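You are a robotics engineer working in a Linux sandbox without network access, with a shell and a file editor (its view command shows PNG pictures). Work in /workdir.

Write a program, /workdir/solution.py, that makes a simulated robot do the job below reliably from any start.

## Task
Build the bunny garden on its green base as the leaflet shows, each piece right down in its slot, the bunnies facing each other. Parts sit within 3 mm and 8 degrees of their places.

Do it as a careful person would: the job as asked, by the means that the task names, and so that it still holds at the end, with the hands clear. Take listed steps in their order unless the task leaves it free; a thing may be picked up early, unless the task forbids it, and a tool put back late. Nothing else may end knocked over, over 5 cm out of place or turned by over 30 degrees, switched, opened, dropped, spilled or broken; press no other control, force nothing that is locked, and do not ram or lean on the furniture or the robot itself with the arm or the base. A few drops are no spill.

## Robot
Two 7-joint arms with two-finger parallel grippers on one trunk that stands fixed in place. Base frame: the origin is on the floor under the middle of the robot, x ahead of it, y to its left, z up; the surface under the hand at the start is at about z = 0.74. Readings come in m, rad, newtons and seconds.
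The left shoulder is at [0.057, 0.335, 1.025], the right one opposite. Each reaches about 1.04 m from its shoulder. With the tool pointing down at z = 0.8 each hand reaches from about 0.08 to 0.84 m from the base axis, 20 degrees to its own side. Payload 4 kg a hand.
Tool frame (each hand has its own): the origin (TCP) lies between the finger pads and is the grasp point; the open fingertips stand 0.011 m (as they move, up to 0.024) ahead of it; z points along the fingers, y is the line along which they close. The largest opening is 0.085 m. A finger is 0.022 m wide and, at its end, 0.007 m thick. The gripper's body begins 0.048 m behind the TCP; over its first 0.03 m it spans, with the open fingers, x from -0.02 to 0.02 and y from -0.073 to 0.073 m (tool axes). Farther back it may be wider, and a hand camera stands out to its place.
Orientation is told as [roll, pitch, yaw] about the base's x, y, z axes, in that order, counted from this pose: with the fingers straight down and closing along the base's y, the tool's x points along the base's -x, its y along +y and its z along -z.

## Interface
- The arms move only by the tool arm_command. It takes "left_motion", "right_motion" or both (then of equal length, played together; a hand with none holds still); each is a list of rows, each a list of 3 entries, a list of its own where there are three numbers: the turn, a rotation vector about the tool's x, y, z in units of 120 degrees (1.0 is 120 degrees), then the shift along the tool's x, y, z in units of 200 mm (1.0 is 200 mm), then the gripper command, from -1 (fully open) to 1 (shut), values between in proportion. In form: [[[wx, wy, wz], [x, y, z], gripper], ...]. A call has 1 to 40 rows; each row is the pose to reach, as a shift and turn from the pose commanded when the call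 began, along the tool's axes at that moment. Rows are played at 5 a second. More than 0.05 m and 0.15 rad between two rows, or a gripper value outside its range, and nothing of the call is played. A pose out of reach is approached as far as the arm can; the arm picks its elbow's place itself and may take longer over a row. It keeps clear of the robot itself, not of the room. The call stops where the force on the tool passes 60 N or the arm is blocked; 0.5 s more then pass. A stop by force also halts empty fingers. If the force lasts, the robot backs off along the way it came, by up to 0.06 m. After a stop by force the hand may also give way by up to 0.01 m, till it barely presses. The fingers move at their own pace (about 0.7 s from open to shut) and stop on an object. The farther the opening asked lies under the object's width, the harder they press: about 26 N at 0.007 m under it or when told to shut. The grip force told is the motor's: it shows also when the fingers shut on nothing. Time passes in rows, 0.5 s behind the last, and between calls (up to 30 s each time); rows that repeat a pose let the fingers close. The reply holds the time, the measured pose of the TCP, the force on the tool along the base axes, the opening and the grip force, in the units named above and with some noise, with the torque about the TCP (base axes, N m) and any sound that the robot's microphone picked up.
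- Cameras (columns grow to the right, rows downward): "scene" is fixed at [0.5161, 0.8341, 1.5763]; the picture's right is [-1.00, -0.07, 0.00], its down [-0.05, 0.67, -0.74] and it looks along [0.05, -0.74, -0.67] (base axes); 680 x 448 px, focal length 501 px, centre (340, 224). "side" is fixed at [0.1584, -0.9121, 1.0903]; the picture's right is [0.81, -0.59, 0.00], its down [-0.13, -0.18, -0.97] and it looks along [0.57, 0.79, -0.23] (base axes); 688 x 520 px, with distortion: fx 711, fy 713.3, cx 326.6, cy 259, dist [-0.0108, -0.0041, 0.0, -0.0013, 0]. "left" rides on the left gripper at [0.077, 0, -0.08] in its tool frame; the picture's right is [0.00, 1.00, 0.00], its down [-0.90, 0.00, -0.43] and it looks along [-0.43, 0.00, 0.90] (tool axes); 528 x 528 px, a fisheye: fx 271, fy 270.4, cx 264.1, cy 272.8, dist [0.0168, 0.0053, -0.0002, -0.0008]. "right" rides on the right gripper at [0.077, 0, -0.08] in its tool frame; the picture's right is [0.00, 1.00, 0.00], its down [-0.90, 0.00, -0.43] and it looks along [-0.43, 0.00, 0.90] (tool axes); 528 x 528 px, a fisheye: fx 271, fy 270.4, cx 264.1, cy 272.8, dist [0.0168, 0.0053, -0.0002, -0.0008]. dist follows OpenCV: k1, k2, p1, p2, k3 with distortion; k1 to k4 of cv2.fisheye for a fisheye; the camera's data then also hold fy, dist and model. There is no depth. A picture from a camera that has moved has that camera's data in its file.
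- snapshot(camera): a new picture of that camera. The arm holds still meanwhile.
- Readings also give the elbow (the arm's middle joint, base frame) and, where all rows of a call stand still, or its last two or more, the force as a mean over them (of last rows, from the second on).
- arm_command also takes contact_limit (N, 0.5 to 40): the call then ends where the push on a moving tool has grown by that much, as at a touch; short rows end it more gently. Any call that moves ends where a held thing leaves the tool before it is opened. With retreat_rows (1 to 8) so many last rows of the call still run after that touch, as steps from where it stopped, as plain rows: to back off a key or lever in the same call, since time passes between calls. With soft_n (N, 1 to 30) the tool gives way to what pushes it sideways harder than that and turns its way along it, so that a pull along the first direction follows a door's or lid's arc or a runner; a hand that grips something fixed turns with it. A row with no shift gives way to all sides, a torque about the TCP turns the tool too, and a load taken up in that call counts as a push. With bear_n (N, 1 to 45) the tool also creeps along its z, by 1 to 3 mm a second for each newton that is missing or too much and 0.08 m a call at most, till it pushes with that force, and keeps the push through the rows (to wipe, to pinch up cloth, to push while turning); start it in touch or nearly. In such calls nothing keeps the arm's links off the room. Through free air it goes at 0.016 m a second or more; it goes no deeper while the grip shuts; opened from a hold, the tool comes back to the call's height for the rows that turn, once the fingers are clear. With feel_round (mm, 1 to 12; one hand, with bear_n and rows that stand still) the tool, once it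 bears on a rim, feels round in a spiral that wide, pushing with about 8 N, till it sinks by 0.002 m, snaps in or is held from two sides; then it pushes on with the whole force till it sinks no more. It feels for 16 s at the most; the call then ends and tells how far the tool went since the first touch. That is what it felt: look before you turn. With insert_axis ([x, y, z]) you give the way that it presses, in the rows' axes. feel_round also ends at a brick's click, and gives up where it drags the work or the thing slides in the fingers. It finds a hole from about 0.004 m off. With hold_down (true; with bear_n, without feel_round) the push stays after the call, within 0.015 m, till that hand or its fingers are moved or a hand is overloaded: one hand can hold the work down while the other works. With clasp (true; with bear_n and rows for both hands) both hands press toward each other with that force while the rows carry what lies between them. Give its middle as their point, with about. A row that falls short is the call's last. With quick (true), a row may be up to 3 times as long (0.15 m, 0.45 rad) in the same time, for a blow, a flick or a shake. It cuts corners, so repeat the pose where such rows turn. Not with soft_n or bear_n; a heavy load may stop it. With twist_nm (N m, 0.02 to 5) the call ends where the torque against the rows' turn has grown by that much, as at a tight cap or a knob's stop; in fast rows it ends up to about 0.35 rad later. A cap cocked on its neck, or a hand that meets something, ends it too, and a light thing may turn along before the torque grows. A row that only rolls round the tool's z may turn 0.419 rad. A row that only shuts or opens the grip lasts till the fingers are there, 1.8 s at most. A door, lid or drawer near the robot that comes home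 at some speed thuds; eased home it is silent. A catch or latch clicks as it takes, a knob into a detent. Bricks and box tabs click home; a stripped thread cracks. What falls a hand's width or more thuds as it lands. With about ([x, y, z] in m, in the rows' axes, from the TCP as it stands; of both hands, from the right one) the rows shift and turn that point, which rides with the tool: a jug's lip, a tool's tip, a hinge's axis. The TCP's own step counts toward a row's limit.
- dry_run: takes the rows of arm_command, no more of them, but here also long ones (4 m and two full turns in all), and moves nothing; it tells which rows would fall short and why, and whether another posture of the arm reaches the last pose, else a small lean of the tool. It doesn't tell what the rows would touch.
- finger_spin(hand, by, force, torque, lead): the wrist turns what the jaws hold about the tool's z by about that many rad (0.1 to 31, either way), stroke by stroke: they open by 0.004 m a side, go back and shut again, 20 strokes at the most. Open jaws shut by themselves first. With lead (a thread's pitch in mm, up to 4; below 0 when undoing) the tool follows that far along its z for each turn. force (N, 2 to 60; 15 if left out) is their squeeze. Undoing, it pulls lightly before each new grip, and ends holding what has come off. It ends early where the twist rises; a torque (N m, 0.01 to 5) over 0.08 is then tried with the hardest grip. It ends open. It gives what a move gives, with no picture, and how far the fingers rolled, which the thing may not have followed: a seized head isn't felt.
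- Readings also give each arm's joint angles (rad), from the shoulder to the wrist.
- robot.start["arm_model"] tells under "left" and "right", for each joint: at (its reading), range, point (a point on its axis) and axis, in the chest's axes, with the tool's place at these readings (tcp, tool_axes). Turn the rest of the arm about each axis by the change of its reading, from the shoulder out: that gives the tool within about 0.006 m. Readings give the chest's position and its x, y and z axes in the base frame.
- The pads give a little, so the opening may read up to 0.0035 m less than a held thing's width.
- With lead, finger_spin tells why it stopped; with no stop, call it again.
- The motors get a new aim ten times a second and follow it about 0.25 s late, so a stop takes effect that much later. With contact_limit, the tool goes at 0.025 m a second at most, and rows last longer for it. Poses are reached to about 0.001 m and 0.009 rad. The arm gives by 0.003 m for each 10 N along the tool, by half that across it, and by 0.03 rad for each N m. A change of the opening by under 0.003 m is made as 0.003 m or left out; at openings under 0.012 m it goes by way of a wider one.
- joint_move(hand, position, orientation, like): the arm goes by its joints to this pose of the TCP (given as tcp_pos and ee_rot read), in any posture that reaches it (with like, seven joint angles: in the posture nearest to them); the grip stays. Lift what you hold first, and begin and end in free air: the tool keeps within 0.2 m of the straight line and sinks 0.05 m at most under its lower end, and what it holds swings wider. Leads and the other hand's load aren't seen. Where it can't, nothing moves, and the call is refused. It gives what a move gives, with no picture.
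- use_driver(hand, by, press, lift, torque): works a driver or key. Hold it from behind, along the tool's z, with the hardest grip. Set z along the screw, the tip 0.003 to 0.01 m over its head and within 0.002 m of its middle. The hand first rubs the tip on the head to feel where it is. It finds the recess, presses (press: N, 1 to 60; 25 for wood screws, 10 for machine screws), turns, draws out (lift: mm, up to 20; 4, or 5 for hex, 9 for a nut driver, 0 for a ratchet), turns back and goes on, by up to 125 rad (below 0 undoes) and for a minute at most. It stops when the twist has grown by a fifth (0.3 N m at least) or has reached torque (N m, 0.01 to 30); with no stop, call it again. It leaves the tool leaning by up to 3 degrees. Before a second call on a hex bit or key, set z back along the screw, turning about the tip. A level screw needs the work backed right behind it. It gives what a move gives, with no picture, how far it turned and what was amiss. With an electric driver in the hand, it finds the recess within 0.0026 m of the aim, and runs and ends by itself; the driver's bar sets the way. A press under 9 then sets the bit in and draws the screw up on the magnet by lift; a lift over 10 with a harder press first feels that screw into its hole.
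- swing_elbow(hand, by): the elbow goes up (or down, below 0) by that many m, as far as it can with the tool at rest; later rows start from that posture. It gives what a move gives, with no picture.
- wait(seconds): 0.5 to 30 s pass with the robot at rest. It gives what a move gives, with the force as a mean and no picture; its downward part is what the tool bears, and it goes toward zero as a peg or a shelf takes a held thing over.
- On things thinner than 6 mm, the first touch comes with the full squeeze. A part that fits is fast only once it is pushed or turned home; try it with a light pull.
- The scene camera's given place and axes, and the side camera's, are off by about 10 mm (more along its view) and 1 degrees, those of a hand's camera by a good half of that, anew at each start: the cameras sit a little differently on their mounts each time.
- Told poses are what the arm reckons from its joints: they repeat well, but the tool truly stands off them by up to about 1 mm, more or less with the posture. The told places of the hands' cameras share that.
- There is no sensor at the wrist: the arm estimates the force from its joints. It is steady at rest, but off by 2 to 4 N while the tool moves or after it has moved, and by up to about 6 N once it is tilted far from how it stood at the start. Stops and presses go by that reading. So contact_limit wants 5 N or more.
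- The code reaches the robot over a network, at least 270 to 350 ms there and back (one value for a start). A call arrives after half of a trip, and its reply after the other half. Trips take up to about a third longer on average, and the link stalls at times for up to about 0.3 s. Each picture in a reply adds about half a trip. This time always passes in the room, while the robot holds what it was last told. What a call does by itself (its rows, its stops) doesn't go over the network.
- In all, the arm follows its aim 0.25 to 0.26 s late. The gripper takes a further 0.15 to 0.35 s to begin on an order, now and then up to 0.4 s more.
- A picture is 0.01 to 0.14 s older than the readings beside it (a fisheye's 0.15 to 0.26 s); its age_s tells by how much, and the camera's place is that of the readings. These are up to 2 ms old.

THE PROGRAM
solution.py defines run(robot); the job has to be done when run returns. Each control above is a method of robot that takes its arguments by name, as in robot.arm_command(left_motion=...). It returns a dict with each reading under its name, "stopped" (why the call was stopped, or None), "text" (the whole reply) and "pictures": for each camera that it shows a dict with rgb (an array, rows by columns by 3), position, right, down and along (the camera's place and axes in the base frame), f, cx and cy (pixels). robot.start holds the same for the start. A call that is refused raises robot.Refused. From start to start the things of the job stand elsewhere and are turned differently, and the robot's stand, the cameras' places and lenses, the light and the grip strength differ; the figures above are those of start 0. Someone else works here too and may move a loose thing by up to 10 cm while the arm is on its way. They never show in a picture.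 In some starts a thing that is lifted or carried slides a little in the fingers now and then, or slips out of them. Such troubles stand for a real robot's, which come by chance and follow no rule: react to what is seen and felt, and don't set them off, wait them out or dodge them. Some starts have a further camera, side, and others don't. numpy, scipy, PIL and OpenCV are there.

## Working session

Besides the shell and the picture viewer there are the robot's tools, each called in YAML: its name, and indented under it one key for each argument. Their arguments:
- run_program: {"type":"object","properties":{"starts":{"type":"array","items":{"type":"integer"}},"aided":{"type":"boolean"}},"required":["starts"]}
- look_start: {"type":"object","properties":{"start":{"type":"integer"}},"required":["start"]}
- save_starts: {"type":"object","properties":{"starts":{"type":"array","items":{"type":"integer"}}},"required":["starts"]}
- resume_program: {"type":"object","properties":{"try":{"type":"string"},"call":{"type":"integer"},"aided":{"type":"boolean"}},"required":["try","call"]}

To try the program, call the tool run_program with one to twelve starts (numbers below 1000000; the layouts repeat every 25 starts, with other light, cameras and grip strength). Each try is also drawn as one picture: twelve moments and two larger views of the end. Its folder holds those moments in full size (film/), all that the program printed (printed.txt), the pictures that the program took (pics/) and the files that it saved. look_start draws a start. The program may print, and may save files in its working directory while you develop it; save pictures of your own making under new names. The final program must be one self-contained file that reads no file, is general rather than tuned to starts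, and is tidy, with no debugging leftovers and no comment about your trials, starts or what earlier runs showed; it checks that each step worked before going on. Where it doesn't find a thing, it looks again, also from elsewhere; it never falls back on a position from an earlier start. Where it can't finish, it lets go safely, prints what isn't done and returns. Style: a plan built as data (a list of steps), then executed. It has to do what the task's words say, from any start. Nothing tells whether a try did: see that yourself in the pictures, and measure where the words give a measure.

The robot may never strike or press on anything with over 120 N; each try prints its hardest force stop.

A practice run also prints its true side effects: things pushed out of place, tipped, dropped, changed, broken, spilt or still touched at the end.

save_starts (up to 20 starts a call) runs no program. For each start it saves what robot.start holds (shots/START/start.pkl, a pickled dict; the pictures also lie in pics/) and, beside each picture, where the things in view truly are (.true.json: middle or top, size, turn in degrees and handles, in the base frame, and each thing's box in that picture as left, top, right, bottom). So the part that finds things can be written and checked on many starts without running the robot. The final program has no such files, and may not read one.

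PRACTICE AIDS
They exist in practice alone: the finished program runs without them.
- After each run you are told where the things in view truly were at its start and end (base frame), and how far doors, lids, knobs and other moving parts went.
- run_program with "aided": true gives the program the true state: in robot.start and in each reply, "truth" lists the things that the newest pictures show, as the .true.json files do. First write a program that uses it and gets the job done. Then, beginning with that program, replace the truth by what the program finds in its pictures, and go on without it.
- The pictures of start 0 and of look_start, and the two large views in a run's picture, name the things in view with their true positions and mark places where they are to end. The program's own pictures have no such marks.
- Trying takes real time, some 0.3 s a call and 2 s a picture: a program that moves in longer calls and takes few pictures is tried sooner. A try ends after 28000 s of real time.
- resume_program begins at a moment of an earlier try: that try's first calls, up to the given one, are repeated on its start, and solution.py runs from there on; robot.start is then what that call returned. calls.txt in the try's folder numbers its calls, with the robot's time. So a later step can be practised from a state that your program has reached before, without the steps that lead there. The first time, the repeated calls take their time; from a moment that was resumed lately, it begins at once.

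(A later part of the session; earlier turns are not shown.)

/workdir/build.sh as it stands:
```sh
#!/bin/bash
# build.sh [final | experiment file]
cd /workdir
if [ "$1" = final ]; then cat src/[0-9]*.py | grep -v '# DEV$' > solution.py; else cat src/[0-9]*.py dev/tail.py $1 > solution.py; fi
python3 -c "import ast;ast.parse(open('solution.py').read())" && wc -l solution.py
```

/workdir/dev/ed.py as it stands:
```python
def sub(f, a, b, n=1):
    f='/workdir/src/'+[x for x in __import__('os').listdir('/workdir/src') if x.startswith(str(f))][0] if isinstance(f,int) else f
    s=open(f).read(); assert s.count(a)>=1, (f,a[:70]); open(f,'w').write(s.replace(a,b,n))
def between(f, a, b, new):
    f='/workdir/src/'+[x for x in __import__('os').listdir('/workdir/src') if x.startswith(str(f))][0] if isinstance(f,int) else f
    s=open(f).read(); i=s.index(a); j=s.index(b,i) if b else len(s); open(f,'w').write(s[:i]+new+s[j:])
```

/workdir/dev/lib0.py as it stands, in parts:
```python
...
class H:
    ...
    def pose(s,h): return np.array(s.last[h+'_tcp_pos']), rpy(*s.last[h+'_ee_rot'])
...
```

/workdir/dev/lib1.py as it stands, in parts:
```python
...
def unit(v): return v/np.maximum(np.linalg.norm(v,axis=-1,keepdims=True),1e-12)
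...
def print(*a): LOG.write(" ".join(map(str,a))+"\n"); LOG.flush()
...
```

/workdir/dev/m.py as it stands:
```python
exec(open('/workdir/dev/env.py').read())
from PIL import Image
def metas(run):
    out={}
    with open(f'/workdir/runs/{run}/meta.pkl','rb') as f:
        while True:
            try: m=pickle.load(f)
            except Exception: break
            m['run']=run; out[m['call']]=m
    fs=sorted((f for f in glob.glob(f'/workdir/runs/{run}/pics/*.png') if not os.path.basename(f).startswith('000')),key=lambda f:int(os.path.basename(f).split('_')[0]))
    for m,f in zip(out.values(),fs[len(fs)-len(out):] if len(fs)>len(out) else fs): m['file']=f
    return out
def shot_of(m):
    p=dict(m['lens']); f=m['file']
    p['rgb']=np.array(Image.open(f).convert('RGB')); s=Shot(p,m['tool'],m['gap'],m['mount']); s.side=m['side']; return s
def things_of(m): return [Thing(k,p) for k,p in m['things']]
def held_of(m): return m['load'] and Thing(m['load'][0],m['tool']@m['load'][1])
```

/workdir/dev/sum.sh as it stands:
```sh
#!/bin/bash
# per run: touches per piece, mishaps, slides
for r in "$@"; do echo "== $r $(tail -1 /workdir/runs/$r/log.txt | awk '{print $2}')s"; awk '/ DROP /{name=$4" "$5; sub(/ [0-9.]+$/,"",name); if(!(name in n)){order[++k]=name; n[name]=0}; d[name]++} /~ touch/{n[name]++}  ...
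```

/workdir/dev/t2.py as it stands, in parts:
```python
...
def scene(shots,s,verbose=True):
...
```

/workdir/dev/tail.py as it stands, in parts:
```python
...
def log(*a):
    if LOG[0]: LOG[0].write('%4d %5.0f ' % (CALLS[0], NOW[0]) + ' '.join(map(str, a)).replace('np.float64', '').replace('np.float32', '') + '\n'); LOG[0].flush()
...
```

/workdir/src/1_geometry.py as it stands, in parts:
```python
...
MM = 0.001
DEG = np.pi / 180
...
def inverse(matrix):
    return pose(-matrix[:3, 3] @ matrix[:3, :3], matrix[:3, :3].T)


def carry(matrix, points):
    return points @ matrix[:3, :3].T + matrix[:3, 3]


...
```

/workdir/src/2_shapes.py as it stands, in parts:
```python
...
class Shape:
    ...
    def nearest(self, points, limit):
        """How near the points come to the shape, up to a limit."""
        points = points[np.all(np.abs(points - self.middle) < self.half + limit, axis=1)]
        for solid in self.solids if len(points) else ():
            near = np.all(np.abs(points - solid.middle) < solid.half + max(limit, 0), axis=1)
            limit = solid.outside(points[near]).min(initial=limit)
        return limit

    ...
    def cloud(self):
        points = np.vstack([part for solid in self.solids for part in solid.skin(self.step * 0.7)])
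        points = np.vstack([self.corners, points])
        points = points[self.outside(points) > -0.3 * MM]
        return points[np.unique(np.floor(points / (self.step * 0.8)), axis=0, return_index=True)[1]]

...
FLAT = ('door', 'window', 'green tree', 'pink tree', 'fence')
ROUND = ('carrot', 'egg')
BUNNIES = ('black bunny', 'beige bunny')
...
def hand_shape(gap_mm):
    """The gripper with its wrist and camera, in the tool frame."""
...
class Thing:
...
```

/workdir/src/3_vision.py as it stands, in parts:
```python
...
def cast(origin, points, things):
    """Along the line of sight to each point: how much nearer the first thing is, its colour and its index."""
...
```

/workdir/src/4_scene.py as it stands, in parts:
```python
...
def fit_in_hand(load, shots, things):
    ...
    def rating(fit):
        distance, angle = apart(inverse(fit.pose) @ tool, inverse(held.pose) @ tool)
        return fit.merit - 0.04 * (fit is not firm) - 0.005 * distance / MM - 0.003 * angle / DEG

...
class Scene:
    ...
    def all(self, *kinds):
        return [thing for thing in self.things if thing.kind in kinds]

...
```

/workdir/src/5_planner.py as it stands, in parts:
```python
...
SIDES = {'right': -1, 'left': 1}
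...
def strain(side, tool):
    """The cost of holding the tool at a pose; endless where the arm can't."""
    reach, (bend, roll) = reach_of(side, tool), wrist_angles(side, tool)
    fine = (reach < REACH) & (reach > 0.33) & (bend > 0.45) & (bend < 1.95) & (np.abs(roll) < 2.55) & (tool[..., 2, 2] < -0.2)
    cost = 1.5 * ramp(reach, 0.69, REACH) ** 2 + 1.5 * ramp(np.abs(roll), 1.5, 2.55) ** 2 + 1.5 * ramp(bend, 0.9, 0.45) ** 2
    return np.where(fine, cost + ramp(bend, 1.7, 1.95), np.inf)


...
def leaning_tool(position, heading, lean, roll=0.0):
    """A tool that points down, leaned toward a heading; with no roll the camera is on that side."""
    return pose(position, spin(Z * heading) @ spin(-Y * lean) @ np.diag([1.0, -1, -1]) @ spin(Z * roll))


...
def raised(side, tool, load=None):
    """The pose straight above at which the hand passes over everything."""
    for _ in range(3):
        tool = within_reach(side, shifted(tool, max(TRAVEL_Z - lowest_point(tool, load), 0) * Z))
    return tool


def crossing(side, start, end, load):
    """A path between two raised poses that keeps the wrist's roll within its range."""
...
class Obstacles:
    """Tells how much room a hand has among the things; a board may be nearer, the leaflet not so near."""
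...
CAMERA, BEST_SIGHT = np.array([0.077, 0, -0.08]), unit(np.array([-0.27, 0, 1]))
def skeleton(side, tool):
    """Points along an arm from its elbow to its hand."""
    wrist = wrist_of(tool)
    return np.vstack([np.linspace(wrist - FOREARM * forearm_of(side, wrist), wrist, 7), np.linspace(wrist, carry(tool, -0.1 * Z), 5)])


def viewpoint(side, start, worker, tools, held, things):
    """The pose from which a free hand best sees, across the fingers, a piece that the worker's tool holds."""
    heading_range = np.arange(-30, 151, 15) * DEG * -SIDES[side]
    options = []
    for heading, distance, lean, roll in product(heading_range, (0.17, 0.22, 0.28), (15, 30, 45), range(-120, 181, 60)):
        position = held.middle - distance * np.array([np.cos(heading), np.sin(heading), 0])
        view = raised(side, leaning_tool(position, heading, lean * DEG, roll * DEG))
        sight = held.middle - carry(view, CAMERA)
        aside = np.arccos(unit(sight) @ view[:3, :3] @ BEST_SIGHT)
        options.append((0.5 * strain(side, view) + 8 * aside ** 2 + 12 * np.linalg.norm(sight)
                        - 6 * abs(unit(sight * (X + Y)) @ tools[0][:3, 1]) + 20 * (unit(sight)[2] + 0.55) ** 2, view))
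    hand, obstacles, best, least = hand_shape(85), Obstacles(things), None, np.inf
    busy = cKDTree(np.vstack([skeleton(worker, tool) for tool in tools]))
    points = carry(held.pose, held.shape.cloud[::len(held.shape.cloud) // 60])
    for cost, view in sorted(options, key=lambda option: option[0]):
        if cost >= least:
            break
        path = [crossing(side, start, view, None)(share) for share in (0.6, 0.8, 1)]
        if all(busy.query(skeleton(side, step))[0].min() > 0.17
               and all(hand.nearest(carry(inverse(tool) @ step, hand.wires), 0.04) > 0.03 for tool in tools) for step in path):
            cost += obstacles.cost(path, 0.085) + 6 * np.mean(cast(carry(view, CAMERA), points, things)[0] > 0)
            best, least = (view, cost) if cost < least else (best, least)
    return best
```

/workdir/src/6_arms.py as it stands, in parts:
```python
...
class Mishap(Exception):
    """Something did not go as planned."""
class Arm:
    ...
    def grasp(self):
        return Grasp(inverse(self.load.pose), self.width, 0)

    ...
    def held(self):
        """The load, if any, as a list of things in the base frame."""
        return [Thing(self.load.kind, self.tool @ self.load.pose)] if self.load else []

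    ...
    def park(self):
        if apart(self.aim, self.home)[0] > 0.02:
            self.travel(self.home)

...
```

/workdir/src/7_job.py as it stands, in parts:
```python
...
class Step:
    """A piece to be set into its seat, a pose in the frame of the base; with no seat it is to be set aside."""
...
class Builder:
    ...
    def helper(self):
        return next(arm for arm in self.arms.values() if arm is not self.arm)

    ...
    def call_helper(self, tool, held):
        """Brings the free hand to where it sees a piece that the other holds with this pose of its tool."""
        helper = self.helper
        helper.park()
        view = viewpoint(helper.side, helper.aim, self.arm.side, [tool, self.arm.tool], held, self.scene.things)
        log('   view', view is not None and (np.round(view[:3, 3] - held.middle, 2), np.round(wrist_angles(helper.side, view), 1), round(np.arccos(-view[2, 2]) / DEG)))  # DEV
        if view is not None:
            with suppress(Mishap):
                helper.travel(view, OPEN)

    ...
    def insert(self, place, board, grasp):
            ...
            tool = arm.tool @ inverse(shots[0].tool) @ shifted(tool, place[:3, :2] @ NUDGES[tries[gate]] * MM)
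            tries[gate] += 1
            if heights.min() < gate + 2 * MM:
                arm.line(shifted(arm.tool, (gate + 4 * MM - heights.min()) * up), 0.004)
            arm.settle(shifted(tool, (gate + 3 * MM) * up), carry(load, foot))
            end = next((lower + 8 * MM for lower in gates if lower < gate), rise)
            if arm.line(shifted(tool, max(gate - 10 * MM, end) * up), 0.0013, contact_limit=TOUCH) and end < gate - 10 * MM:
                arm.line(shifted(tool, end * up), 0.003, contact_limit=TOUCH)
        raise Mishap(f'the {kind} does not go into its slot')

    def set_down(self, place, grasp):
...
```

View /workdir/view/a.png

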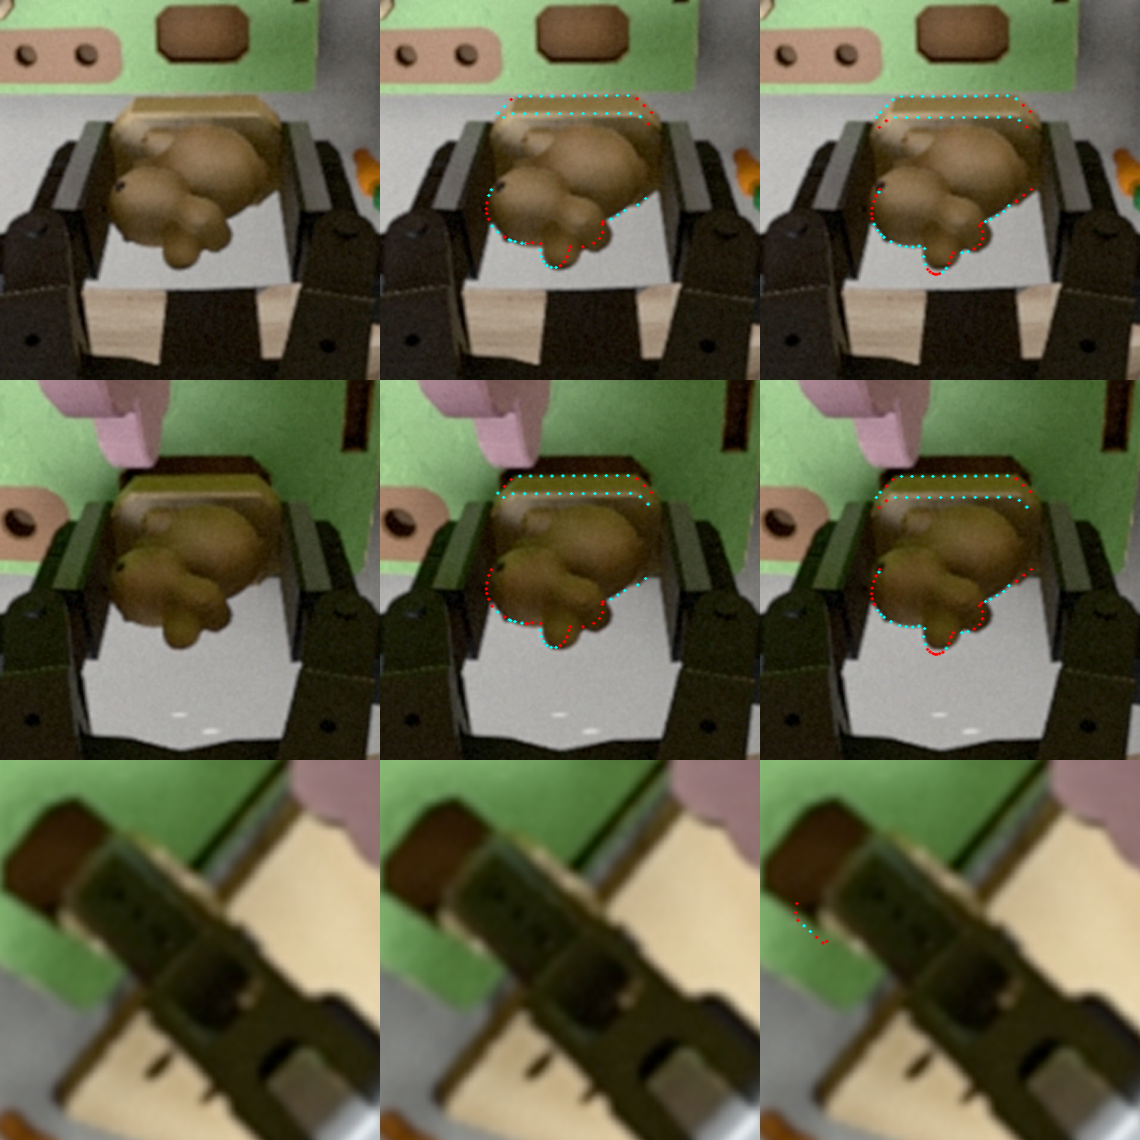

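```bash
cd /workdir && grep -n "def bunny" -A14 src/2_shapes.py; grep -n "def ball\|def blob\|def ellips" -A5 src/2_shapes.py; grep -n "def hand_shape" -B8 -A26 src/2_shapes.py; grep -n "^FLAT\|^ROUND\|^BUNNIES\|^FIXTURES" src/2_shapes.py; cat dev/ed.py
```

```text
165:def bunny_shape(colour):
166-    lumps = [((2, 0, 20.7), (14.5, 10.8, 11.5)), ((-9.3, 0, 32.8), (9.2, 8, 8.4)), ((-2.3, -1.7, 44.7), (3, 2.8, 6)),
167-             ((2, 0.5, 41.3), (5.7, 4.2, 3.8)), ((-7, 6.7, 15.4), (6, 3.8, 4.2)), ((-7, -6.7, 15.4), (6, 3.8, 4.2))]
168-    return Shape([blob(*lump, colour) for lump in lumps] + [prism(oblong(0, 0, 44, 28, 6), 0, 12, 'wood')])
169-
170-
171-def carrot_shape():
172-    root = lathe([(5, 9.5), (7.6, 19), (9, 27), (9, 32), (8, 36), (5, 38.5)], 'orange')
173-    leaf = lathe([(2, 38), (4.6, 45), (5.3, 50), (4.6, 55), (2, 58.5)], 'green')
174-    return Shape([root, lathe([(4, 0), (5, 1), (5, 10)], 'orange'), leaf], step=2.5)
175-
176-
177-def egg_shape():
178-    shell = lathe([(7.8, 12.5), (10.8, 17), (12.5, 22), (12.9, 27), (12.2, 33), (9.8, 39), (6.3, 43.3), (2, 45.7)], 'purple')
179-    peg = lathe([(10, 0), (11, 1), (11, 12), (10, 13)], 'wood')
130:def blob(middle, radii, colour):
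131-    rings = [(x, y, np.sin(a)) for a in np.arange(-75, 76, 25) * DEG for x, y in circle(0, 0, np.cos(a), 12)]
132-    return Solid(np.array(rings) * radii * 1.02 + middle, colour)
133-
134-
135-def mirrored(outline):
218-
219-
220-def fingertip(gap):
221-    """How far the fingertips stand ahead of the TCP at an opening."""
222-    return np.sqrt(0.0572 ** 2 - (gap / 2 - 0.0053) ** 2) - 0.0328
223-
224-
225-@lru_cache(maxsize=None)
226:def hand_shape(gap_mm):
227-    """The gripper with its wrist and camera, in the tool frame."""
228-    a, tip = gap_mm / 2, fingertip(gap_mm * MM) / MM
229-    knuckle = (65 + a / 5, -67 - a * a / 90)
230-    fingers = [(11, [(a, tip), (a + 6.5, tip), (a + 6.5, tip - 38), (a, tip - 38)]),
231-               (11, [(a + 6, tip - 6.5), (a + 12, tip - 7), (a + 13, tip - 38), (a + 6, tip - 38)]),
232-               (14, [(a + 0.5, tip - 38), (a + 13, tip - 33), (a + 31, tip - 42), (a + 34, tip - 49), (a + 3, tip - 52)]),
233-               (19, [(a + 3, tip - 52), (a + 34, tip - 49), knuckle, (knuckle[0] - 8, knuckle[1] - 14), (10, -80), (9, -48)])]
234-    solids = [Solid([(x, y, z) for y, z in half for x in (-width, width)], 'hand')
235-              for width, outline in fingers for half in mirrored(outline)]
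236-    solids += [Solid([(x, y, z) for y, z in np.vstack(mirrored([(24, -46), (43, -80), (40, -100)])) for x in (-20, 20)], 'hand'),
237-               prism(circle(0, 0, 40, 12), -200, -96, 'hand'), prism(circle(0, 0, 48, 12), -360, -200, 'hand'),
238-               prism(oblong(-43, 0, 28, 42), -123, -79, 'hand'), prism(oblong(56, 0, 52, 100), -166, -136, 'hand'),
239-               Solid([(x, y, z) for x, z in ((38, -127), (101, -103), (91, -79), (63, -92)) for y in (-17, 17)], 'hand')]
240-    return Shape(solids, step=6)
241-
242-
243-@dataclass(eq=False)
244-class Thing:
245-    kind: str
246-    pose: np.ndarray
247-    shape: Shape = None
248-
249-    def __post_init__(self):
250-        self.shape = self.shape or SHAPES[self.kind]
251-
252-    @property
211:FLAT = ('door', 'window', 'green tree', 'pink tree', 'fence')
212:ROUND = ('carrot', 'egg')
213:BUNNIES = ('black bunny', 'beige bunny')
214:FIXTURES = ('base', 'rack', 'tray', 'leaflet')
def sub(f, a, b, n=1):
    f='/workdir/src/'+[x for x in __import__('os').listdir('/workdir/src') if x.startswith(str(f))][0] if isinstance(f,int) else f
    s=open(f).read(); assert s.count(a)>=1, (f,a[:70]); open(f,'w').write(s.replace(a,b,n))
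def between(f, a, b, new):
    f='/workdir/src/'+[x for x in __import__('os').listdir('/workdir/src') if x.startswith(str(f))][0] if isinstance(f,int) else f
    s=open(f).read(); i=s.index(a); j=s.index(b,i) if b else len(s); open(f,'w').write(s[:i]+new+s[j:])
```

```bash
cd /workdir && cat > /tmp/e.py <<'E'
exec(open('/workdir/dev/ed.py').read())
between(5,'def viewpoint(',None,'''def viewpoint(side, start, worker, tools, held, gripper, things):
    """The pose from which a free hand best sees what the worker's own camera can't tell of the piece in its gripper."""
    own, options = unit(held.middle - carry(gripper.pose, CAMERA)), []
    headings = np.arange(-30, 151, 15) * DEG * -SIDES[side]
    for heading, distance, lean, roll in product(headings, (0.17, 0.22, 0.28), (15, 30, 45), range(-120, 181, 60)):
        position = held.middle - distance * np.array([np.cos(heading), np.sin(heading), 0])
        view = raised(side, leaning_tool(position, heading, lean * DEG, roll * DEG))
        sight = held.middle - carry(view, CAMERA)
        aside = np.arccos(unit(sight) @ view[:3, :3] @ BEST_SIGHT)
        slant = (unit(sight) @ own) ** 2 if held.kind in ROUND + BUNNIES else -abs(unit(sight * (X + Y)) @ gripper.pose[:3, 1])
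        options.append((0.5 * strain(side, view) + 8 * aside ** 2 + 12 * np.linalg.norm(sight) + 6 * slant
                        + 20 * (unit(sight)[2] + 0.55) ** 2, view))
    hand, obstacles, best, least = hand_shape(85), Obstacles(things), None, np.inf
    busy = cKDTree(np.vstack([skeleton(worker, tool) for tool in tools]))
    points = carry(held.pose, held.shape.cloud[::len(held.shape.cloud) // 60])
    for cost, view in sorted(options, key=lambda option: option[0]):
        if cost >= least:
            break
        cost += 8 * np.mean(cast(carry(view, CAMERA), points, [*things, gripper])[0] > 0)
        path = [crossing(side, start, view, None)(share) for share in (0.6, 0.8, 1)] if cost < least else []
        if path and all(busy.query(skeleton(side, step))[0].min() > 0.17
                        and all(hand.nearest(carry(inverse(tool) @ step, hand.wires), 0.04) > 0.03 for tool in tools) for step in path):
            cost += obstacles.cost(path, 0.085)
            best, least = (view, cost) if cost < least else (best, least)
    return best
''')
sub(7,'''        helper = self.helper
        helper.park()
        view = viewpoint(helper.side, helper.aim, self.arm.side, [tool, self.arm.tool], held, self.scene.things)
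''','''        arm, helper = self.arm, self.helper
        helper.park()
        gripper = Thing('hand', held.pose @ arm.grasp.tool, hand_shape(round(arm.width / MM)))
        view = viewpoint(helper.side, helper.aim, arm.side, [tool, arm.tool], held, gripper, self.scene.things)
''')
sub(7,'''        raise Mishap(f'the {kind} does not go into its slot')
''','''        if kind not in FLAT:
            self.step = Step(f'setting the {kind} down for a new grip', kind, None)
        raise Mishap(f'the {kind} does not go into its slot')
''')
sub(4,"return fit.merit - 0.04 * (fit is not firm) -","return fit.merit - 0.1 / len(shots) * (fit is not firm) -")
E
python3 /tmp/e.py && ./build.sh && cat > /tmp/a.py <<'E'
exec(open('/workdir/dev/m.py').read())
M=metas('014_start9'); done=set()
for k,m in M.items():
    if m['load'] and k+1 in M and M[k+1]['side']!=m['side']:
        key=(m['load'][0],len([1 for kk,p in m['things'] if p[2,3]>.7495 and abs(p[1,3]-.066)<.13]))
        if key in done: continue
        done.add(key)
        h=held_of(m); side=M[k+1]['side']; g=Thing('hand',m['tool'],hand_shape(round(m['gap']/MM)))
        t=time.time(); v=viewpoint(side,leaning_tool((0.42, 0.47 * SIDES[side], 1.03), 0, 0),m['side'],[m['tool'],raised(m['side'],m['tool'])],h,g,things_of(m))
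        def d(v):
            s=unit(h.middle-carry(v,CAMERA))@m['tool'][:3,:3]; pts=carry(h.pose,h.shape.cloud[::10])
            return np.round(s,2), round(np.mean(cast(carry(v,CAMERA),pts,things_of(m)+[g])[0]>0),2), round(np.linalg.norm(h.middle-carry(v,CAMERA)),2)
        print(k,key[0],'old',*d(M[k+1]['tool']),'new',*d(v),'%.1fs'%(time.time()-t))
E
python3 /tmp/a.py
```

```text
2231 solution.py
43 window old [-0.21  0.98  0.  ] 0.28 0.15 new [-0.3   0.95 -0.01] 0.18 0.23 0.6s
59 window old [ 0.63 -0.61  0.48] 0.5 0.28 new [ 0.41 -0.68  0.6 ] 0.58 0.29 0.3s
80 roof old [-0.33  0.81  0.48] 0.22 0.26 new [-0.34  0.81  0.48] 0.24 0.26 0.2s
86 roof old [-0.37  0.78  0.51] 0.33 0.27 new [-0.42  0.88  0.22] 0.21 0.29 0.2s
111 green tree old [-0.14 -0.79  0.59] 0.07 0.27 new [-0.15 -0.79  0.6 ] 0.07 0.27 0.2s
143 pink tree old [-0.02 -0.91  0.42] 0.13 0.19 new [-0.05 -0.84  0.54] 0.15 0.2 0.2s
148 pink tree old [-0.07 -0.78  0.62] 0.17 0.22 new [-0.07 -0.78  0.62] 0.17 0.22 0.2s
197 egg old [-0.12 -0.87  0.48] 0.71 0.3 new [ 0.14 -0.89  0.44] 0.52 0.3 0.3s
223 black bunny old [-0.13  0.88  0.45] 0.82 0.3 new [ 0.78 -0.04  0.63] 0.05 0.34 0.3s
259 beige bunny old [-0.03  0.88  0.48] 0.83 0.3 new [0.86 0.   0.51] 0.01 0.3 0.2s
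427 fence old [0.35 0.76 0.55] 0.62 0.28 new [0.58 0.64 0.51] 0.52 0.27 0.4s
454 fence old [0.5  0.56 0.66] 0.41 0.25 new [0.47 0.63 0.62] 0.51 0.27 0.5s
486 fence old [-0.   -0.63  0.78] 0.15 0.27 new [ 0.   -0.63  0.78] 0.15 0.27 0.3s
514 fence old [-0.17 -0.89  0.43] 0.15 0.3 new [-0.17 -0.89  0.43] 0.15 0.3 0.3s
540 carrot old [-0.13  0.89  0.43] 0.85 0.3 new [0.75 0.02 0.66] 0.05 0.3 0.2s
566 carrot old [ 0.18 -0.88  0.45] 0.67 0.3 new [ 0.39 -0.85  0.36] 0.56 0.3 0.4s
592 carrot old [0.38 0.77 0.51] 0.77 0.3 new [0.7  0.22 0.68] 0.17 0.32 0.3s
625 carrot old [0.04 0.7  0.71] 1.0 0.3 new [-0.85 -0.01  0.53] 0.19 0.31 0.6s
```

run_program:
  starts: [0,1,2,11,20,23]
  aided: true

```text
start 0: the program ran to its end; ended at 1447 s after 653 calls; force stops 0; side effects: none; picture: runs/015_start0/film.png
truly, at the start (base frame, m): garden base middle [0.667, -0.07, 0.75], turned 170.0 degrees; picket fence middle [0.671, 0.241, 0.771], turned -92.0 degrees; picket fence middle [0.715, 0.239, 0.771], turned -92.0 degrees; picket fence middle [0.759, 0.237, 0.771], turned -92.0 degrees; picket fence middle [0.803, 0.236, 0.771], turned -92.0 degrees; hutch door wall middle [0.666, 0.107, 0.782], turned -92.0 degrees; hutch window wall middle [0.71, 0.105, 0.782], turned -92.0 degrees; hutch roof middle [0.778, -0.417, 0.776], turned 43.0 degrees; green tree half middle [0.754, 0.103, 0.799], turned -92.0 degrees; pink tree half middle [0.798, 0.101, 0.799], turned -92.0 degrees; wooden carrot middle [0.631, -0.29, 0.772], turned -96.0 degrees; wooden carrot middle [0.678, -0.489, 0.769], turned -9.0 degrees; wooden carrot middle [0.577, -0.434, 0.769], turned -82.0 degrees; wooden carrot middle [0.615, -0.439, 0.772], turned -96.0 degrees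; black garden bunny middle [0.608, -0.329, 0.775], turned 156.0 degrees; beige garden bunny middle [0.776, -0.296, 0.775], turned -82.0 degrees
truly, at the end (base frame, m): garden base middle [0.629, -0.07, 0.75], turned 171.0 degrees; picket fence middle [0.671, -0.154, 0.779], turned -9.0 degrees; picket fence middle [0.563, -0.136, 0.779], turned -9.0 degrees; picket fence middle [0.742, -0.101, 0.779], turned -99.0 degrees; picket fence middle [0.513, -0.064, 0.779], turned -99.0 degrees; hutch door wall middle [0.686, -0.082, 0.79], turned -10.0 degrees; hutch window wall middle [0.678, -0.127, 0.79], turned 170.0 degrees; hutch roof middle [0.682, -0.104, 0.822], turned 170.0 degrees; green tree half middle [0.564, -0.086, 0.807], turned -9.0 degrees; pink tree half middle [0.564, -0.086, 0.807], turned -100.0 degrees; wooden carrot middle [0.696, -0.016, 0.78], turned -91.0 degrees; wooden carrot middle [0.729, -0.022, 0.78], turned 10.0 degrees; wooden carrot middle [0.663, -0.011, 0.78], turned -78.0 degrees; wooden carrot middle [0.63, -0.006, 0.78], turned -145.0 degrees; black garden bunny middle [0.683, -0.05, 0.776], turned -9.0 degrees; beige garden bunny middle [0.571, -0.006, 0.776], turned 170.0 degrees
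black bunny: the black bunny may not stand as it should
black bunny: no way was found to take the black bunny
black bunny: the black bunny is not where it was
The bunny garden is built.

start 1: the program ran to its end; ended at 1755 s after 821 calls; force stops 0; side effects: none; picture: runs/015_start1/film.png
truly, at the start (base frame, m): garden base middle [0.634, -0.06, 0.75], turned -95.0 degrees; picket fence middle [0.585, 0.278, 0.771], turned -90.0 degrees; picket fence middle [0.629, 0.278, 0.771], turned -90.0 degrees; picket fence middle [0.673, 0.278, 0.771], turned -90.0 degrees; picket fence middle [0.717, 0.278, 0.771], turned -90.0 degrees; hutch door wall middle [0.585, 0.144, 0.782], turned -90.0 degrees; hutch window wall middle [0.629, 0.144, 0.782], turned -90.0 degrees; hutch roof middle [0.71, -0.393, 0.776], turned -90.0 degrees; green tree half middle [0.673, 0.144, 0.799], turned -90.0 degrees; pink tree half middle [0.717, 0.144, 0.799], turned -90.0 degrees; wooden carrot middle [0.541, -0.279, 0.769], turned 55.0 degrees; wooden carrot middle [0.58, -0.316, 0.772], turned -90.0 degrees; wooden carrot middle [0.543, -0.236, 0.769], turned 121.0 degrees; wooden carrot middle [0.759, -0.264, 0.769], turned -19.0 degrees; black garden bunny middle [0.623, -0.328, 0.775], turned -112.0 degrees; beige garden bunny middle [0.732, -0.313, 0.775], turned 1.0 degrees
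truly, at the end (base frame, m): garden base middle [0.632, -0.062, 0.75], turned -94.0 degrees; picket fence middle [0.712, -0.013, 0.779], turned -95.0 degrees; picket fence middle [0.703, -0.123, 0.779], turned -94.0 degrees; picket fence middle [0.652, 0.053, 0.779], turned -4.0 degrees; picket fence middle [0.718, 0.293, 0.775], turned -90.0 degrees; hutch door wall middle [0.638, -0.004, 0.79], turned -94.0 degrees; hutch window wall middle [0.684, -0.008, 0.79], turned -94.0 degrees; hutch roof middle [0.661, -0.006, 0.822], turned -94.0 degrees; green tree half middle [0.652, -0.126, 0.807], turned -94.0 degrees; pink tree half middle [0.653, -0.126, 0.807], turned -4.0 degrees; wooden carrot middle [0.541, -0.279, 0.769], turned 55.0 degrees; wooden carrot middle [0.58, -0.316, 0.772], turned -90.0 degrees; wooden carrot middle [0.543, -0.236, 0.769], turned 121.0 degrees; wooden carrot middle [0.759, -0.264, 0.769], turned -19.0 degrees; black garden bunny middle [0.606, -0.01, 0.776], turned 86.0 degrees; beige garden bunny middle [0.572, -0.125, 0.776], turned -94.0 degrees
black bunny: the black bunny may not stand as it should
black bunny: no way was found to take the black bunny
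black bunny: no way was found to take the black bunny
black bunny: no way was found to take the black bunny
black bunny: no way was found to take the black bunny
black bunny: the black bunny is not where it was
beige bunny: the beige bunny may not stand as it should
right fence: the fence slipped out of the fingers
right fence: no fence was found
right fence: no fence was found
right fence: no fence was found
right fence: no fence was found
right fence: no fence was found
right fence: no fence was found
right fence: no fence was found
right fence: no fence was found
right fence: no fence was found
Not done: right fence, carrot 1, carrot 2, carrot 3, carrot 4

start 2: the program ran to its end; ended at 1000 s after 461 calls; force stops 0; side effects: none; picture: runs/015_start2/film.png
truly, at the start (base frame, m): garden base middle [0.678, -0.004, 0.75], turned -95.0 degrees; picket fence middle [0.575, 0.348, 0.771], turned -90.0 degrees; picket fence middle [0.619, 0.348, 0.771], turned -90.0 degrees; picket fence middle [0.663, 0.348, 0.771], turned -90.0 degrees; picket fence middle [0.707, 0.347, 0.771], turned -90.0 degrees; hutch door wall middle [0.574, 0.214, 0.782], turned -90.0 degrees; hutch window wall middle [0.618, 0.214, 0.782], turned -90.0 degrees; hutch roof middle [0.707, -0.327, 0.771], turned -33.0 degrees; green tree half middle [0.662, 0.213, 0.799], turned -90.0 degrees; pink tree half middle [0.706, 0.213, 0.799], turned -90.0 degrees; wooden carrot middle [0.513, -0.161, 0.769], turned 4.0 degrees; wooden carrot middle [0.607, -0.396, 0.769], turned -123.0 degrees; wooden carrot middle [0.545, -0.298, 0.772], turned -93.0 degrees; wooden carrot middle [0.704, -0.402, 0.769], turned 84.0 degrees; black garden bunny middle [0.581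, -0.133, 0.763], turned 166.0 degrees; beige garden bunny middle [0.653, -0.188, 0.775], turned 132.0 degrees
truly, at the end (base frame, m): garden base middle [0.678, -0.005, 0.75], turned -95.0 degrees; picket fence middle [0.574, 0.348, 0.771], turned -91.0 degrees; picket fence middle [0.618, 0.348, 0.771], turned -91.0 degrees; picket fence middle [0.662, 0.348, 0.771], turned -91.0 degrees; picket fence middle [0.706, 0.347, 0.771], turned -91.0 degrees; hutch door wall middle [0.685, 0.053, 0.79], turned -95.0 degrees; hutch window wall middle [0.73, 0.05, 0.79], turned -95.0 degrees; hutch roof middle [0.707, 0.051, 0.822], turned -95.0 degrees; green tree half middle [0.698, -0.069, 0.807], turned -95.0 degrees; pink tree half middle [0.699, -0.069, 0.807], turned -5.0 degrees; wooden carrot middle [0.513, -0.161, 0.769], turned 4.0 degrees; wooden carrot middle [0.607, -0.396, 0.769], turned -123.0 degrees; wooden carrot middle [0.545, -0.298, 0.772], turned -93.0 degrees; wooden carrot middle [0.704, -0.402, 0.769], turned 84.0 degrees; black garden bunny middle [0.653, 0.047, 0.776], turned 86.0 degrees; beige garden bunny middle [0.621, -0.068, 0.778], turned -95.0 degrees
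black bunny: the black bunny is not where it was
black bunny: the black bunny may not stand as it should
black bunny: the black bunny is not where it was
beige bunny: the beige bunny may not stand as it should
beige bunny: no way was found to take the beige bunny
beige bunny: no way was found to take the beige bunny
beige bunny: no way was found to take the beige bunny
beige bunny: no way was found to take the beige bunny
beige bunny: no way was found to take the beige bunny
beige bunny: no way was found to take the beige bunny
beige bunny: no way was found to take the beige bunny
beige bunny: no way was found to take the beige bunny
beige bunny: no way was found to take the beige bunny
Not done: beige bunny, back left fence, back right fence, left fence, right fence, carrot 1, carrot 2, carrot 3, carrot 4

start 11: the program ran to its end; ended at 1087 s after 514 calls; force stops 0; side effects: none; picture: runs/015_start11/film.png
truly, at the start (base frame, m): garden base middle [0.748, -0.105, 0.75], turned -92.0 degrees; picket fence middle [0.641, 0.24, 0.771], turned -92.0 degrees; picket fence middle [0.685, 0.238, 0.771], turned -92.0 degrees; picket fence middle [0.729, 0.237, 0.771], turned -92.0 degrees; picket fence middle [0.772, 0.236, 0.771], turned -92.0 degrees; hutch door wall middle [0.637, 0.106, 0.782], turned -92.0 degrees; hutch window wall middle [0.681, 0.105, 0.782], turned -92.0 degrees; hutch roof middle [0.687, -0.49, 0.771], turned -68.0 degrees; green tree half middle [0.725, 0.103, 0.799], turned -92.0 degrees; pink tree half middle [0.769, 0.102, 0.799], turned -92.0 degrees; wooden carrot middle [0.606, -0.307, 0.772], turned -93.0 degrees; wooden carrot middle [0.603, -0.357, 0.772], turned -93.0 degrees; wooden carrot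 middle [0.781, -0.37, 0.769], turned 171.0 degrees; wooden carrot middle [0.564, -0.401, 0.769], turned -146.0 degrees; black garden bunny middle [0.697, -0.353, 0.775], turned 115.0 degrees; beige garden bunny middle [0.754, -0.286, 0.775], turned 68.0 degrees
truly, at the end (base frame, m): garden base middle [0.708, -0.105, 0.75], turned -103.0 degrees; picket fence middle [0.795, -0.067, 0.779], turned -103.0 degrees; picket fence middle [0.77, -0.175, 0.779], turned -103.0 degrees; picket fence middle [0.745, 0.006, 0.779], turned -13.0 degrees; picket fence middle [0.694, -0.22, 0.779], turned -13.0 degrees; hutch door wall middle [0.723, -0.049, 0.79], turned -103.0 degrees; hutch window wall middle [0.768, -0.059, 0.79], turned -102.0 degrees; hutch roof middle [0.745, -0.054, 0.822], turned -103.0 degrees; green tree half middle [0.72, -0.171, 0.807], turned -103.0 degrees; pink tree half middle [0.72, -0.171, 0.807], turned -13.0 degrees; wooden carrot middle [0.651, -0.067, 0.78], turned -147.0 degrees; wooden carrot middle [0.644, -0.099, 0.78], turned 74.0 degrees; wooden carrot middle [0.665, -0.003, 0.78], turned 140.0 degrees; wooden carrot middle [0.659, -0.035, 0.78], turned -69.0 degrees; black garden bunny middle [0.691, -0.05, 0.776], turned 77.0 degrees; beige garden bunny middle [0.641, -0.159, 0.776], turned -102.0 degrees
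green tree: the pink tree is not where it was
The bunny garden is built.

start 20: the program ran to its end; ended at 1118 s after 459 calls; force stops 0; side effects: none; picture: runs/015_start20/film.png
truly, at the start (base frame, m): garden base middle [0.678, -0.061, 0.75], turned 155.0 degrees; picket fence middle [0.665, 0.284, 0.771], turned -92.0 degrees; picket fence middle [0.709, 0.282, 0.771], turned -92.0 degrees; picket fence middle [0.753, 0.281, 0.771], turned -92.0 degrees; picket fence middle [0.797, 0.279, 0.771], turned -92.0 degrees; hutch door wall middle [0.66, 0.15, 0.782], turned -92.0 degrees; hutch window wall middle [0.704, 0.149, 0.782], turned -92.0 degrees; hutch roof middle [0.773, -0.355, 0.776], turned -50.0 degrees; green tree half middle [0.748, 0.147, 0.799], turned -92.0 degrees; pink tree half middle [0.792, 0.145, 0.799], turned -92.0 degrees; wooden carrot middle [0.589, -0.294, 0.769], turned -49.0 degrees; wooden carrot middle [0.626, -0.304, 0.772], turned -93.0 degrees; wooden carrot middle [0.58, -0.339, 0.769], turned 54.0 degrees; wooden carrot middle [0.708, -0.458, 0.769], turned 52.0 degrees; black garden bunny middle [0.621, -0.232, 0.775], turned -32.0 degrees; beige garden bunny middle [0.734, -0.241, 0.775], turned 30.0 degrees
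truly, at the end (base frame, m): garden base middle [0.643, -0.061, 0.75], turned 156.0 degrees; picket fence middle [0.663, -0.153, 0.779], turned -24.0 degrees; picket fence middle [0.562, -0.108, 0.779], turned -24.0 degrees; picket fence middle [0.569, -0.207, 0.769], turned 2.0 degrees; picket fence middle [0.795, 0.28, 0.771], turned -92.0 degrees; hutch door wall middle [0.695, -0.086, 0.79], turned -24.0 degrees; hutch window wall middle [0.677, -0.128, 0.79], turned 156.0 degrees; hutch roof middle [0.686, -0.106, 0.822], turned -24.0 degrees; green tree half middle [0.575, -0.06, 0.807], turned -24.0 degrees; pink tree half middle [0.575, -0.06, 0.807], turned -114.0 degrees; wooden carrot middle [0.589, -0.294, 0.769], turned -49.0 degrees; wooden carrot middle [0.626, -0.304, 0.772], turned -93.0 degrees; wooden carrot middle [0.58, -0.339, 0.769], turned 54.0 degrees; wooden carrot middle [0.708, -0.458, 0.769], turned 52.0 degrees; black garden bunny middle [0.698, -0.058, 0.779], turned -24.0 degrees; beige garden bunny middle [0.603, 0.016, 0.776], turned 157.0 degrees
beige bunny: no way was found to take the beige bunny
beige bunny: no way was found to take the beige bunny
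left fence: no way was found to set the fence down
left fence: no way was found to set the fence down
left fence: no way was found to set the fence down
left fence: no way was found to set the fence down
left fence: no way was found to set the fence down
left fence: no way was found to set the fence down
left fence: no way was found to set the fence down
left fence: no way was found to set the fence down
left fence: no way was found to set the fence down
left fence: no way was found to set the fence down
Not done: left fence, right fence, carrot 1, carrot 2, carrot 3, carrot 4

start 23: the program ran to its end; ended at 1175 s after 535 calls; force stops 0; side effects: none; picture: runs/015_start23/film.png
truly, at the start (base frame, m): garden base middle [0.657, 0.021, 0.75], turned 165.0 degrees; picket fence middle [0.638, 0.369, 0.771], turned -95.0 degrees; picket fence middle [0.682, 0.365, 0.771], turned -95.0 degrees; picket fence middle [0.726, 0.362, 0.771], turned -95.0 degrees; picket fence middle [0.77, 0.358, 0.771], turned -95.0 degrees; hutch door wall middle [0.627, 0.235, 0.782], turned -95.0 degrees; hutch window wall middle [0.671, 0.232, 0.782], turned -95.0 degrees; hutch roof middle [0.7, -0.307, 0.776], turned 84.0 degrees; green tree half middle [0.715, 0.228, 0.799], turned -95.0 degrees; pink tree half middle [0.759, 0.224, 0.799], turned -95.0 degrees; wooden carrot middle [0.543, -0.218, 0.769], turned -49.0 degrees; wooden carrot middle [0.587, -0.242, 0.772], turned -91.0 degrees; wooden carrot middle [0.536, -0.287, 0.769], turned 135.0 degrees; wooden carrot middle [0.628, -0.131, 0.769], turned 23.0 degrees; black garden bunny middle [0.688, -0.21, 0.775], turned -93.0 degrees; beige garden bunny middle [0.752, -0.206, 0.775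], turned 142.0 degrees
truly, at the end (base frame, m): garden base middle [0.62, 0.02, 0.75], turned 166.0 degrees; picket fence middle [0.654, -0.067, 0.779], turned -14.0 degrees; picket fence middle [0.548, -0.04, 0.779], turned 166.0 degrees; picket fence middle [0.729, -0.02, 0.779], turned 76.0 degrees; picket fence middle [0.504, 0.038, 0.779], turned 76.0 degrees; hutch door wall middle [0.676, 0.003, 0.79], turned -14.0 degrees; hutch window wall middle [0.664, -0.041, 0.79], turned 166.0 degrees; hutch roof middle [0.67, -0.02, 0.822], turned 166.0 degrees; green tree half middle [0.554, 0.01, 0.807], turned -14.0 degrees; pink tree half middle [0.553, 0.01, 0.807], turned -104.0 degrees; wooden carrot middle [0.722, 0.06, 0.78], turned -98.0 degrees; wooden carrot middle [0.627, 0.084, 0.78], turned 165.0 degrees; wooden carrot middle [0.691, 0.068, 0.78], turned -106.0 degrees; wooden carrot middle [0.658, 0.076, 0.78], turned 15.0 degrees; black garden bunny middle [0.675, 0.036, 0.776], turned -15.0 degrees; beige garden bunny middle [0.567, 0.089, 0.776], turned 166.0 degrees
roof: the roof is not where it was
black bunny: the black bunny slipped out of the fingers
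The bunny garden is built.
```

```bash
cd /workdir && for s in 0 1 2 11 20 23; do W=90 dev/sum.sh 015_start$s | grep -v MISHAP; done; cat > dev/seg.sh <<'E'
#!/bin/bash
# seg.sh run pattern [n] : log from the n-th PICK matching pattern till the next PICK
awk -v p="PICK $2" -v n=${3:-1} '/ PICK /{on=0} index($0,p){k++; if(k==n) on=1} on' /workdir/runs/$1/log.txt | grep -v "shot\|refit\|board\|doubt \[\]\|settle\|joints allow" | cut -c1-${W:-150} | uniq -f2
E
chmod +x dev/seg.sh; dev/seg.sh 015_start2 "beige bunny" | head -32
```

```text
== 015_start0 1442s
egg:1d1t black bunny:3d0t beige bunny:2d0t back left:2d3t carrot:4d4t 
 1  203   462    ~ left ['left hand out of reach, approached as far as the arm can: row 17 (r
 1  203   462    ~ short left [ 0.2 30.6  0.8] 4.3 [1.169, 0.735, -0.042, 1.518, 0.942, 1.04,
 1  204   464    ~ left ['left hand out of reach, approached as far as the arm can: row 2 (ro
 1  204   464    ~ short left [  0.5   0.8 -48.4] 0.0 [1.381, 0.714, 0.316, 1.513, 0.686, 0.9
 1  205   475    ~ left ['left hand out of reach, approached as far as the arm can: row 17 (r
 1  205   475    ~ short left [ 0.7 31.5  4. ] 4.3 [1.124, 0.731, -0.115, 1.524, 0.99, 1.068,
 1  206   477    ~ left ['left hand out of reach, approached as far as the arm can: row 2 (ro
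 1  206   477    ~ short left [ -0.1   0.1 -43.2] 0.1 [1.351, 0.698, 0.264, 1.515, 0.726, 0.9
 1  298   687    ~ left ['left hand out of reach, approached as far as the arm can: row 14 (r
 1  298   687    ~ short left [10.5 85.5  8.1] 13.9 [1.063, 0.653, -0.262, 1.646, 0.887, 1.23
 1  299   690    ~ left ['left hand out of reach, approached as far as the arm can: row 2 (ro
 1  299   690    ~ short left [  0.7   0.6 -31.1] 0.4 [1.614, 0.639, 0.62, 1.635, 0.384, 1.02
 1  300   704    ~ left ['left hand out of reach, approached as far as the arm can: row 15 (r
 1  300   704    ~ short left [11.8 86.5  6. ] 14.1 [1.056, 0.654, -0.262, 1.644, 0.88, 1.232
 1  301   706    ~ left ['left hand out of reach, approached as far as the arm can: row 2 (ro
 1  301   706    ~ short left [ -0.7   0.6 -40.8] 0.1 [1.297, 0.597, 0.115, 1.634, 0.675, 1.1
 1  617  1386    ~ left ['left hand out of reach, approached as far as the arm can: row 16 (r
 1  617  1386    ~ short left [ 1.6 12.6  0.8] 1.9 [1.309, 0.74, 0.241, 1.539, 0.791, 0.904, 
 1  618  1388    ~ left ['left hand out of reach, approached as far as the arm can: row 4 (ro
 1  619  1399    ~ left ['left hand out of reach, approached as far as the arm can: row 17 (r
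 1  619  1399    ~ short left [ 0.5 17.5  0.2] 2.2 [1.108, 0.731, -0.089, 1.55, 1.012, 1.035,
 1  620  1402    ~ left ['left hand out of reach, approached as far as the arm can: row 4 (ro
== 015_start1 1732s
egg:2d0t black bunny:2d3t beige bunny:3d3t 
 1  209   480    ~ left ['left hand out of reach, approached as far as the arm can: row 25 (r
 1  209   480    ~ short left [ 3.5 23.8  2.6] 1.8 [1.164, 0.726, -0.077, 1.541, 0.967, 1.061
 1  211   493    ~ left ['left hand out of reach, approached as far as the arm can: row 25 (r
 1  211   493    ~ short left [ 0.9 25.9  1.4] 2.1 [1.063, 0.74, -0.251, 1.545, 1.065, 1.141,
 1  449   930    ~ short left [ 6.  -0.4  0.7] 0.6 [-0.311, 0.222, 0.068, 1.658, -0.012, 1.26
 1  568  1187    ~ left ['stopped in row 5 (left hand): the held thing left the tool; the com
== 015_start2 994s
black bunny:4d0t 
== 015_start11 1082s
roof:1d1t back right:1d1t right fence:1d1t carrot:4d0t 
 1  463   984    ~ left ['left hand out of reach, approached as far as the arm can: row 16 (r
 1  463   984    ~ short left [ 0.5 48.8  4.5] 9.0 [1.257, 0.883, 0.134, 1.173, 0.656, 1.265,
 1  464   985    ~ left ['left hand out of reach, approached as far as the arm can: row 1 (ro
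 1  464   985    ~ short left [  0.2   0.7 -64.7] 0.1 [1.257, 0.881, 0.134, 1.175, 0.656, 1.2
 1  465   994    ~ left ['left hand out of reach, approached as far as the arm can: row 16 (r
 1  465   994    ~ short left [ 1.1 46.6  3.4] 8.7 [1.155, 0.899, -0.082, 1.15, 0.813, 1.347,
 1  466   995    ~ left ['left hand out of reach, approached as far as the arm can: row 1 (ro
 1  466   995    ~ short left [  0.2   0.4 -65.2] 0.2 [1.155, 0.895, -0.082, 1.154, 0.813, 1.
== 015_start20 1069s
roof:1d1t egg:3d1t black bunny:1d1t beige bunny:1d1t 
 1  258   624    ~ left ['left hand out of reach, approached as far as the arm can: row 24 (r
 1  258   624    ~ short left [-0.2  8.5  2. ] 0.7 [1.121, 0.766, -0.131, 1.482, 1.021, 1.094
 1  259   626    ~ left ['left hand out of reach, approached as far as the arm can: row 3 (ro
 1  259   626    ~ short left [ -0.7   0.9 -33.9] 0.1 [1.353, 0.714, 0.267, 1.468, 0.731, 0.9
 1  260   637    ~ left ['left hand out of reach, approached as far as the arm can: row 24 (r
 1  260   637    ~ short left [ 1. 10.  1.] 0.5 [1.066, 0.778, -0.223, 1.478, 1.079, 1.143, 0
 1  261   640    ~ left ['left hand out of reach, approached as far as the arm can: row 4 (ro
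 1  261   640    ~ short left [-0.2  0.2 -8.1] 0.2 [1.293, 0.679, 0.171, 1.431, 0.778, 1.063,
== 015_start23 1168s
roof:1d1t pink tree:1d2t egg:1d1t carrot:4d1t 
 1  253   562    ~ right ['heard: thud', 'stopped in row 6 (right hand): the held thing left 
 1  476  1049    ~ right ['right hand out of reach, approached as far as the arm can: row 16 
 1  476  1049    ~ short right [ -0.4 -80.3   6.2] 14.1 [1.171, 0.827, 0.028, 1.26, 0.724, 1.
 1  477  1050    ~ right ['right hand out of reach, approached as far as the arm can: row 1 (
 1  477  1050    ~ short right [  0.1  -0.2 -62.6] 0.1 [1.171, 0.827, 0.028, 1.26, 0.724, 1.2
 1  478  1060    ~ right ['right hand out of reach, approached as far as the arm can: row 16 
 1  478  1060    ~ short right [  2.4 -76.9   6.3] 13.1 [1.103, 0.848, -0.11, 1.232, 0.822, 1
 1  479  1061    ~ right ['right hand out of reach, approached as far as the arm can: row 1 (
 1  479  1061    ~ short right [ -0.   -0.1 -62.6] 0.1 [1.101, 0.846, -0.11, 1.232, 0.822, 1.
 373   806 PICK beige bunny right cost 3.1 w44 tip [0. 3. 7.] lean 15 | pick 0.0 at [ 0.653 -0.19   0.75 ] tilt 2 open 56 back q [ 1.4 -0.2] r 0.676 |
 377   814    seen 0.4 295 [ 1.   0.5 -0. ] [0.3 0.4 0.2] | vs truth [-0.1 -1.   0.1] y0 t1/0
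 380   820    grip 43.9 [ 0.2 -0.2  0.4]
 382   824 DROP beige bunny 2.6 at [ 0.618 -0.069  0.75 ] tilt 0 open 53 back
 384   829    held 0.37 362 [-0.1 -0.2  0.1] [ 0.1  1.3 -0.3] | vs truth [ 1.4 -1.   0.8] y1 t1/2
 384   829    view (array([0.08, 0.15, 0.12]), array([1.7, 0.8]), 44)
 388   839    held 0.37 475 [-0.  -0.3  0.6] [ 0.4  1.3 -0.4] | vs truth [ 1.3 -0.7  1. ] y1 t2/3
 388   839    at [-0.1 -0.1 23.3] [-1.3 -0.5  0.3] h 22.8..23.8 rise 6.7
 392   844    held 0.35 339 [-0.3 -0.5  0.3] [ 0.4  0.1 -0.3] | vs truth [ 1.8 -0.1  0.5] y1 t0/4
 392   844    at [ 0.2 -0.   6.6] [-0.1  0.2 -0.4] h 6.5..6.6 rise 6.6
 397   851    placed 0.25 246 [-0.   0.  -0.4] 1.4 | vs truth [-2.7 -0.3 -3.2] y1 t1/7
 398   856 MISHAP beige bunny the beige bunny may not stand as it should
 404   866 scene lacks {} seated XXXXXXX.........
 404   866 MISHAP beige bunny no way was found to take the beige bunny
 410   881 scene lacks {} seated XXXXXXX.........
 410   881 MISHAP beige bunny no way was found to take the beige bunny
 416   895 scene lacks {} seated XXXXXXX.........
 416   895 MISHAP beige bunny no way was found to take the beige bunny
 422   909 scene lacks {} seated XXXXXXX.........
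 422   909 MISHAP beige bunny no way was found to take the beige bunny
 428   923 scene lacks {} seated XXXXXXX.........
 428   923 MISHAP beige bunny no way was found to take the beige bunny
 434   937 scene lacks {} seated XXXXXXX.........
 434   937 MISHAP beige bunny no way was found to take the beige bunny
 440   951 scene lacks {} seated XXXXXXX.........
 440   951 MISHAP beige bunny no way was found to take the beige bunny
 446   965 scene lacks {} seated XXXXXXX.........
 446   965 MISHAP beige bunny no way was found to take the beige bunny
 452   980 scene lacks {} seated XXXXXXX.........
 452   980 MISHAP beige bunny no way was found to take the beige bunny
 458   994 scene lacks {} seated XXXXXXX.........
```

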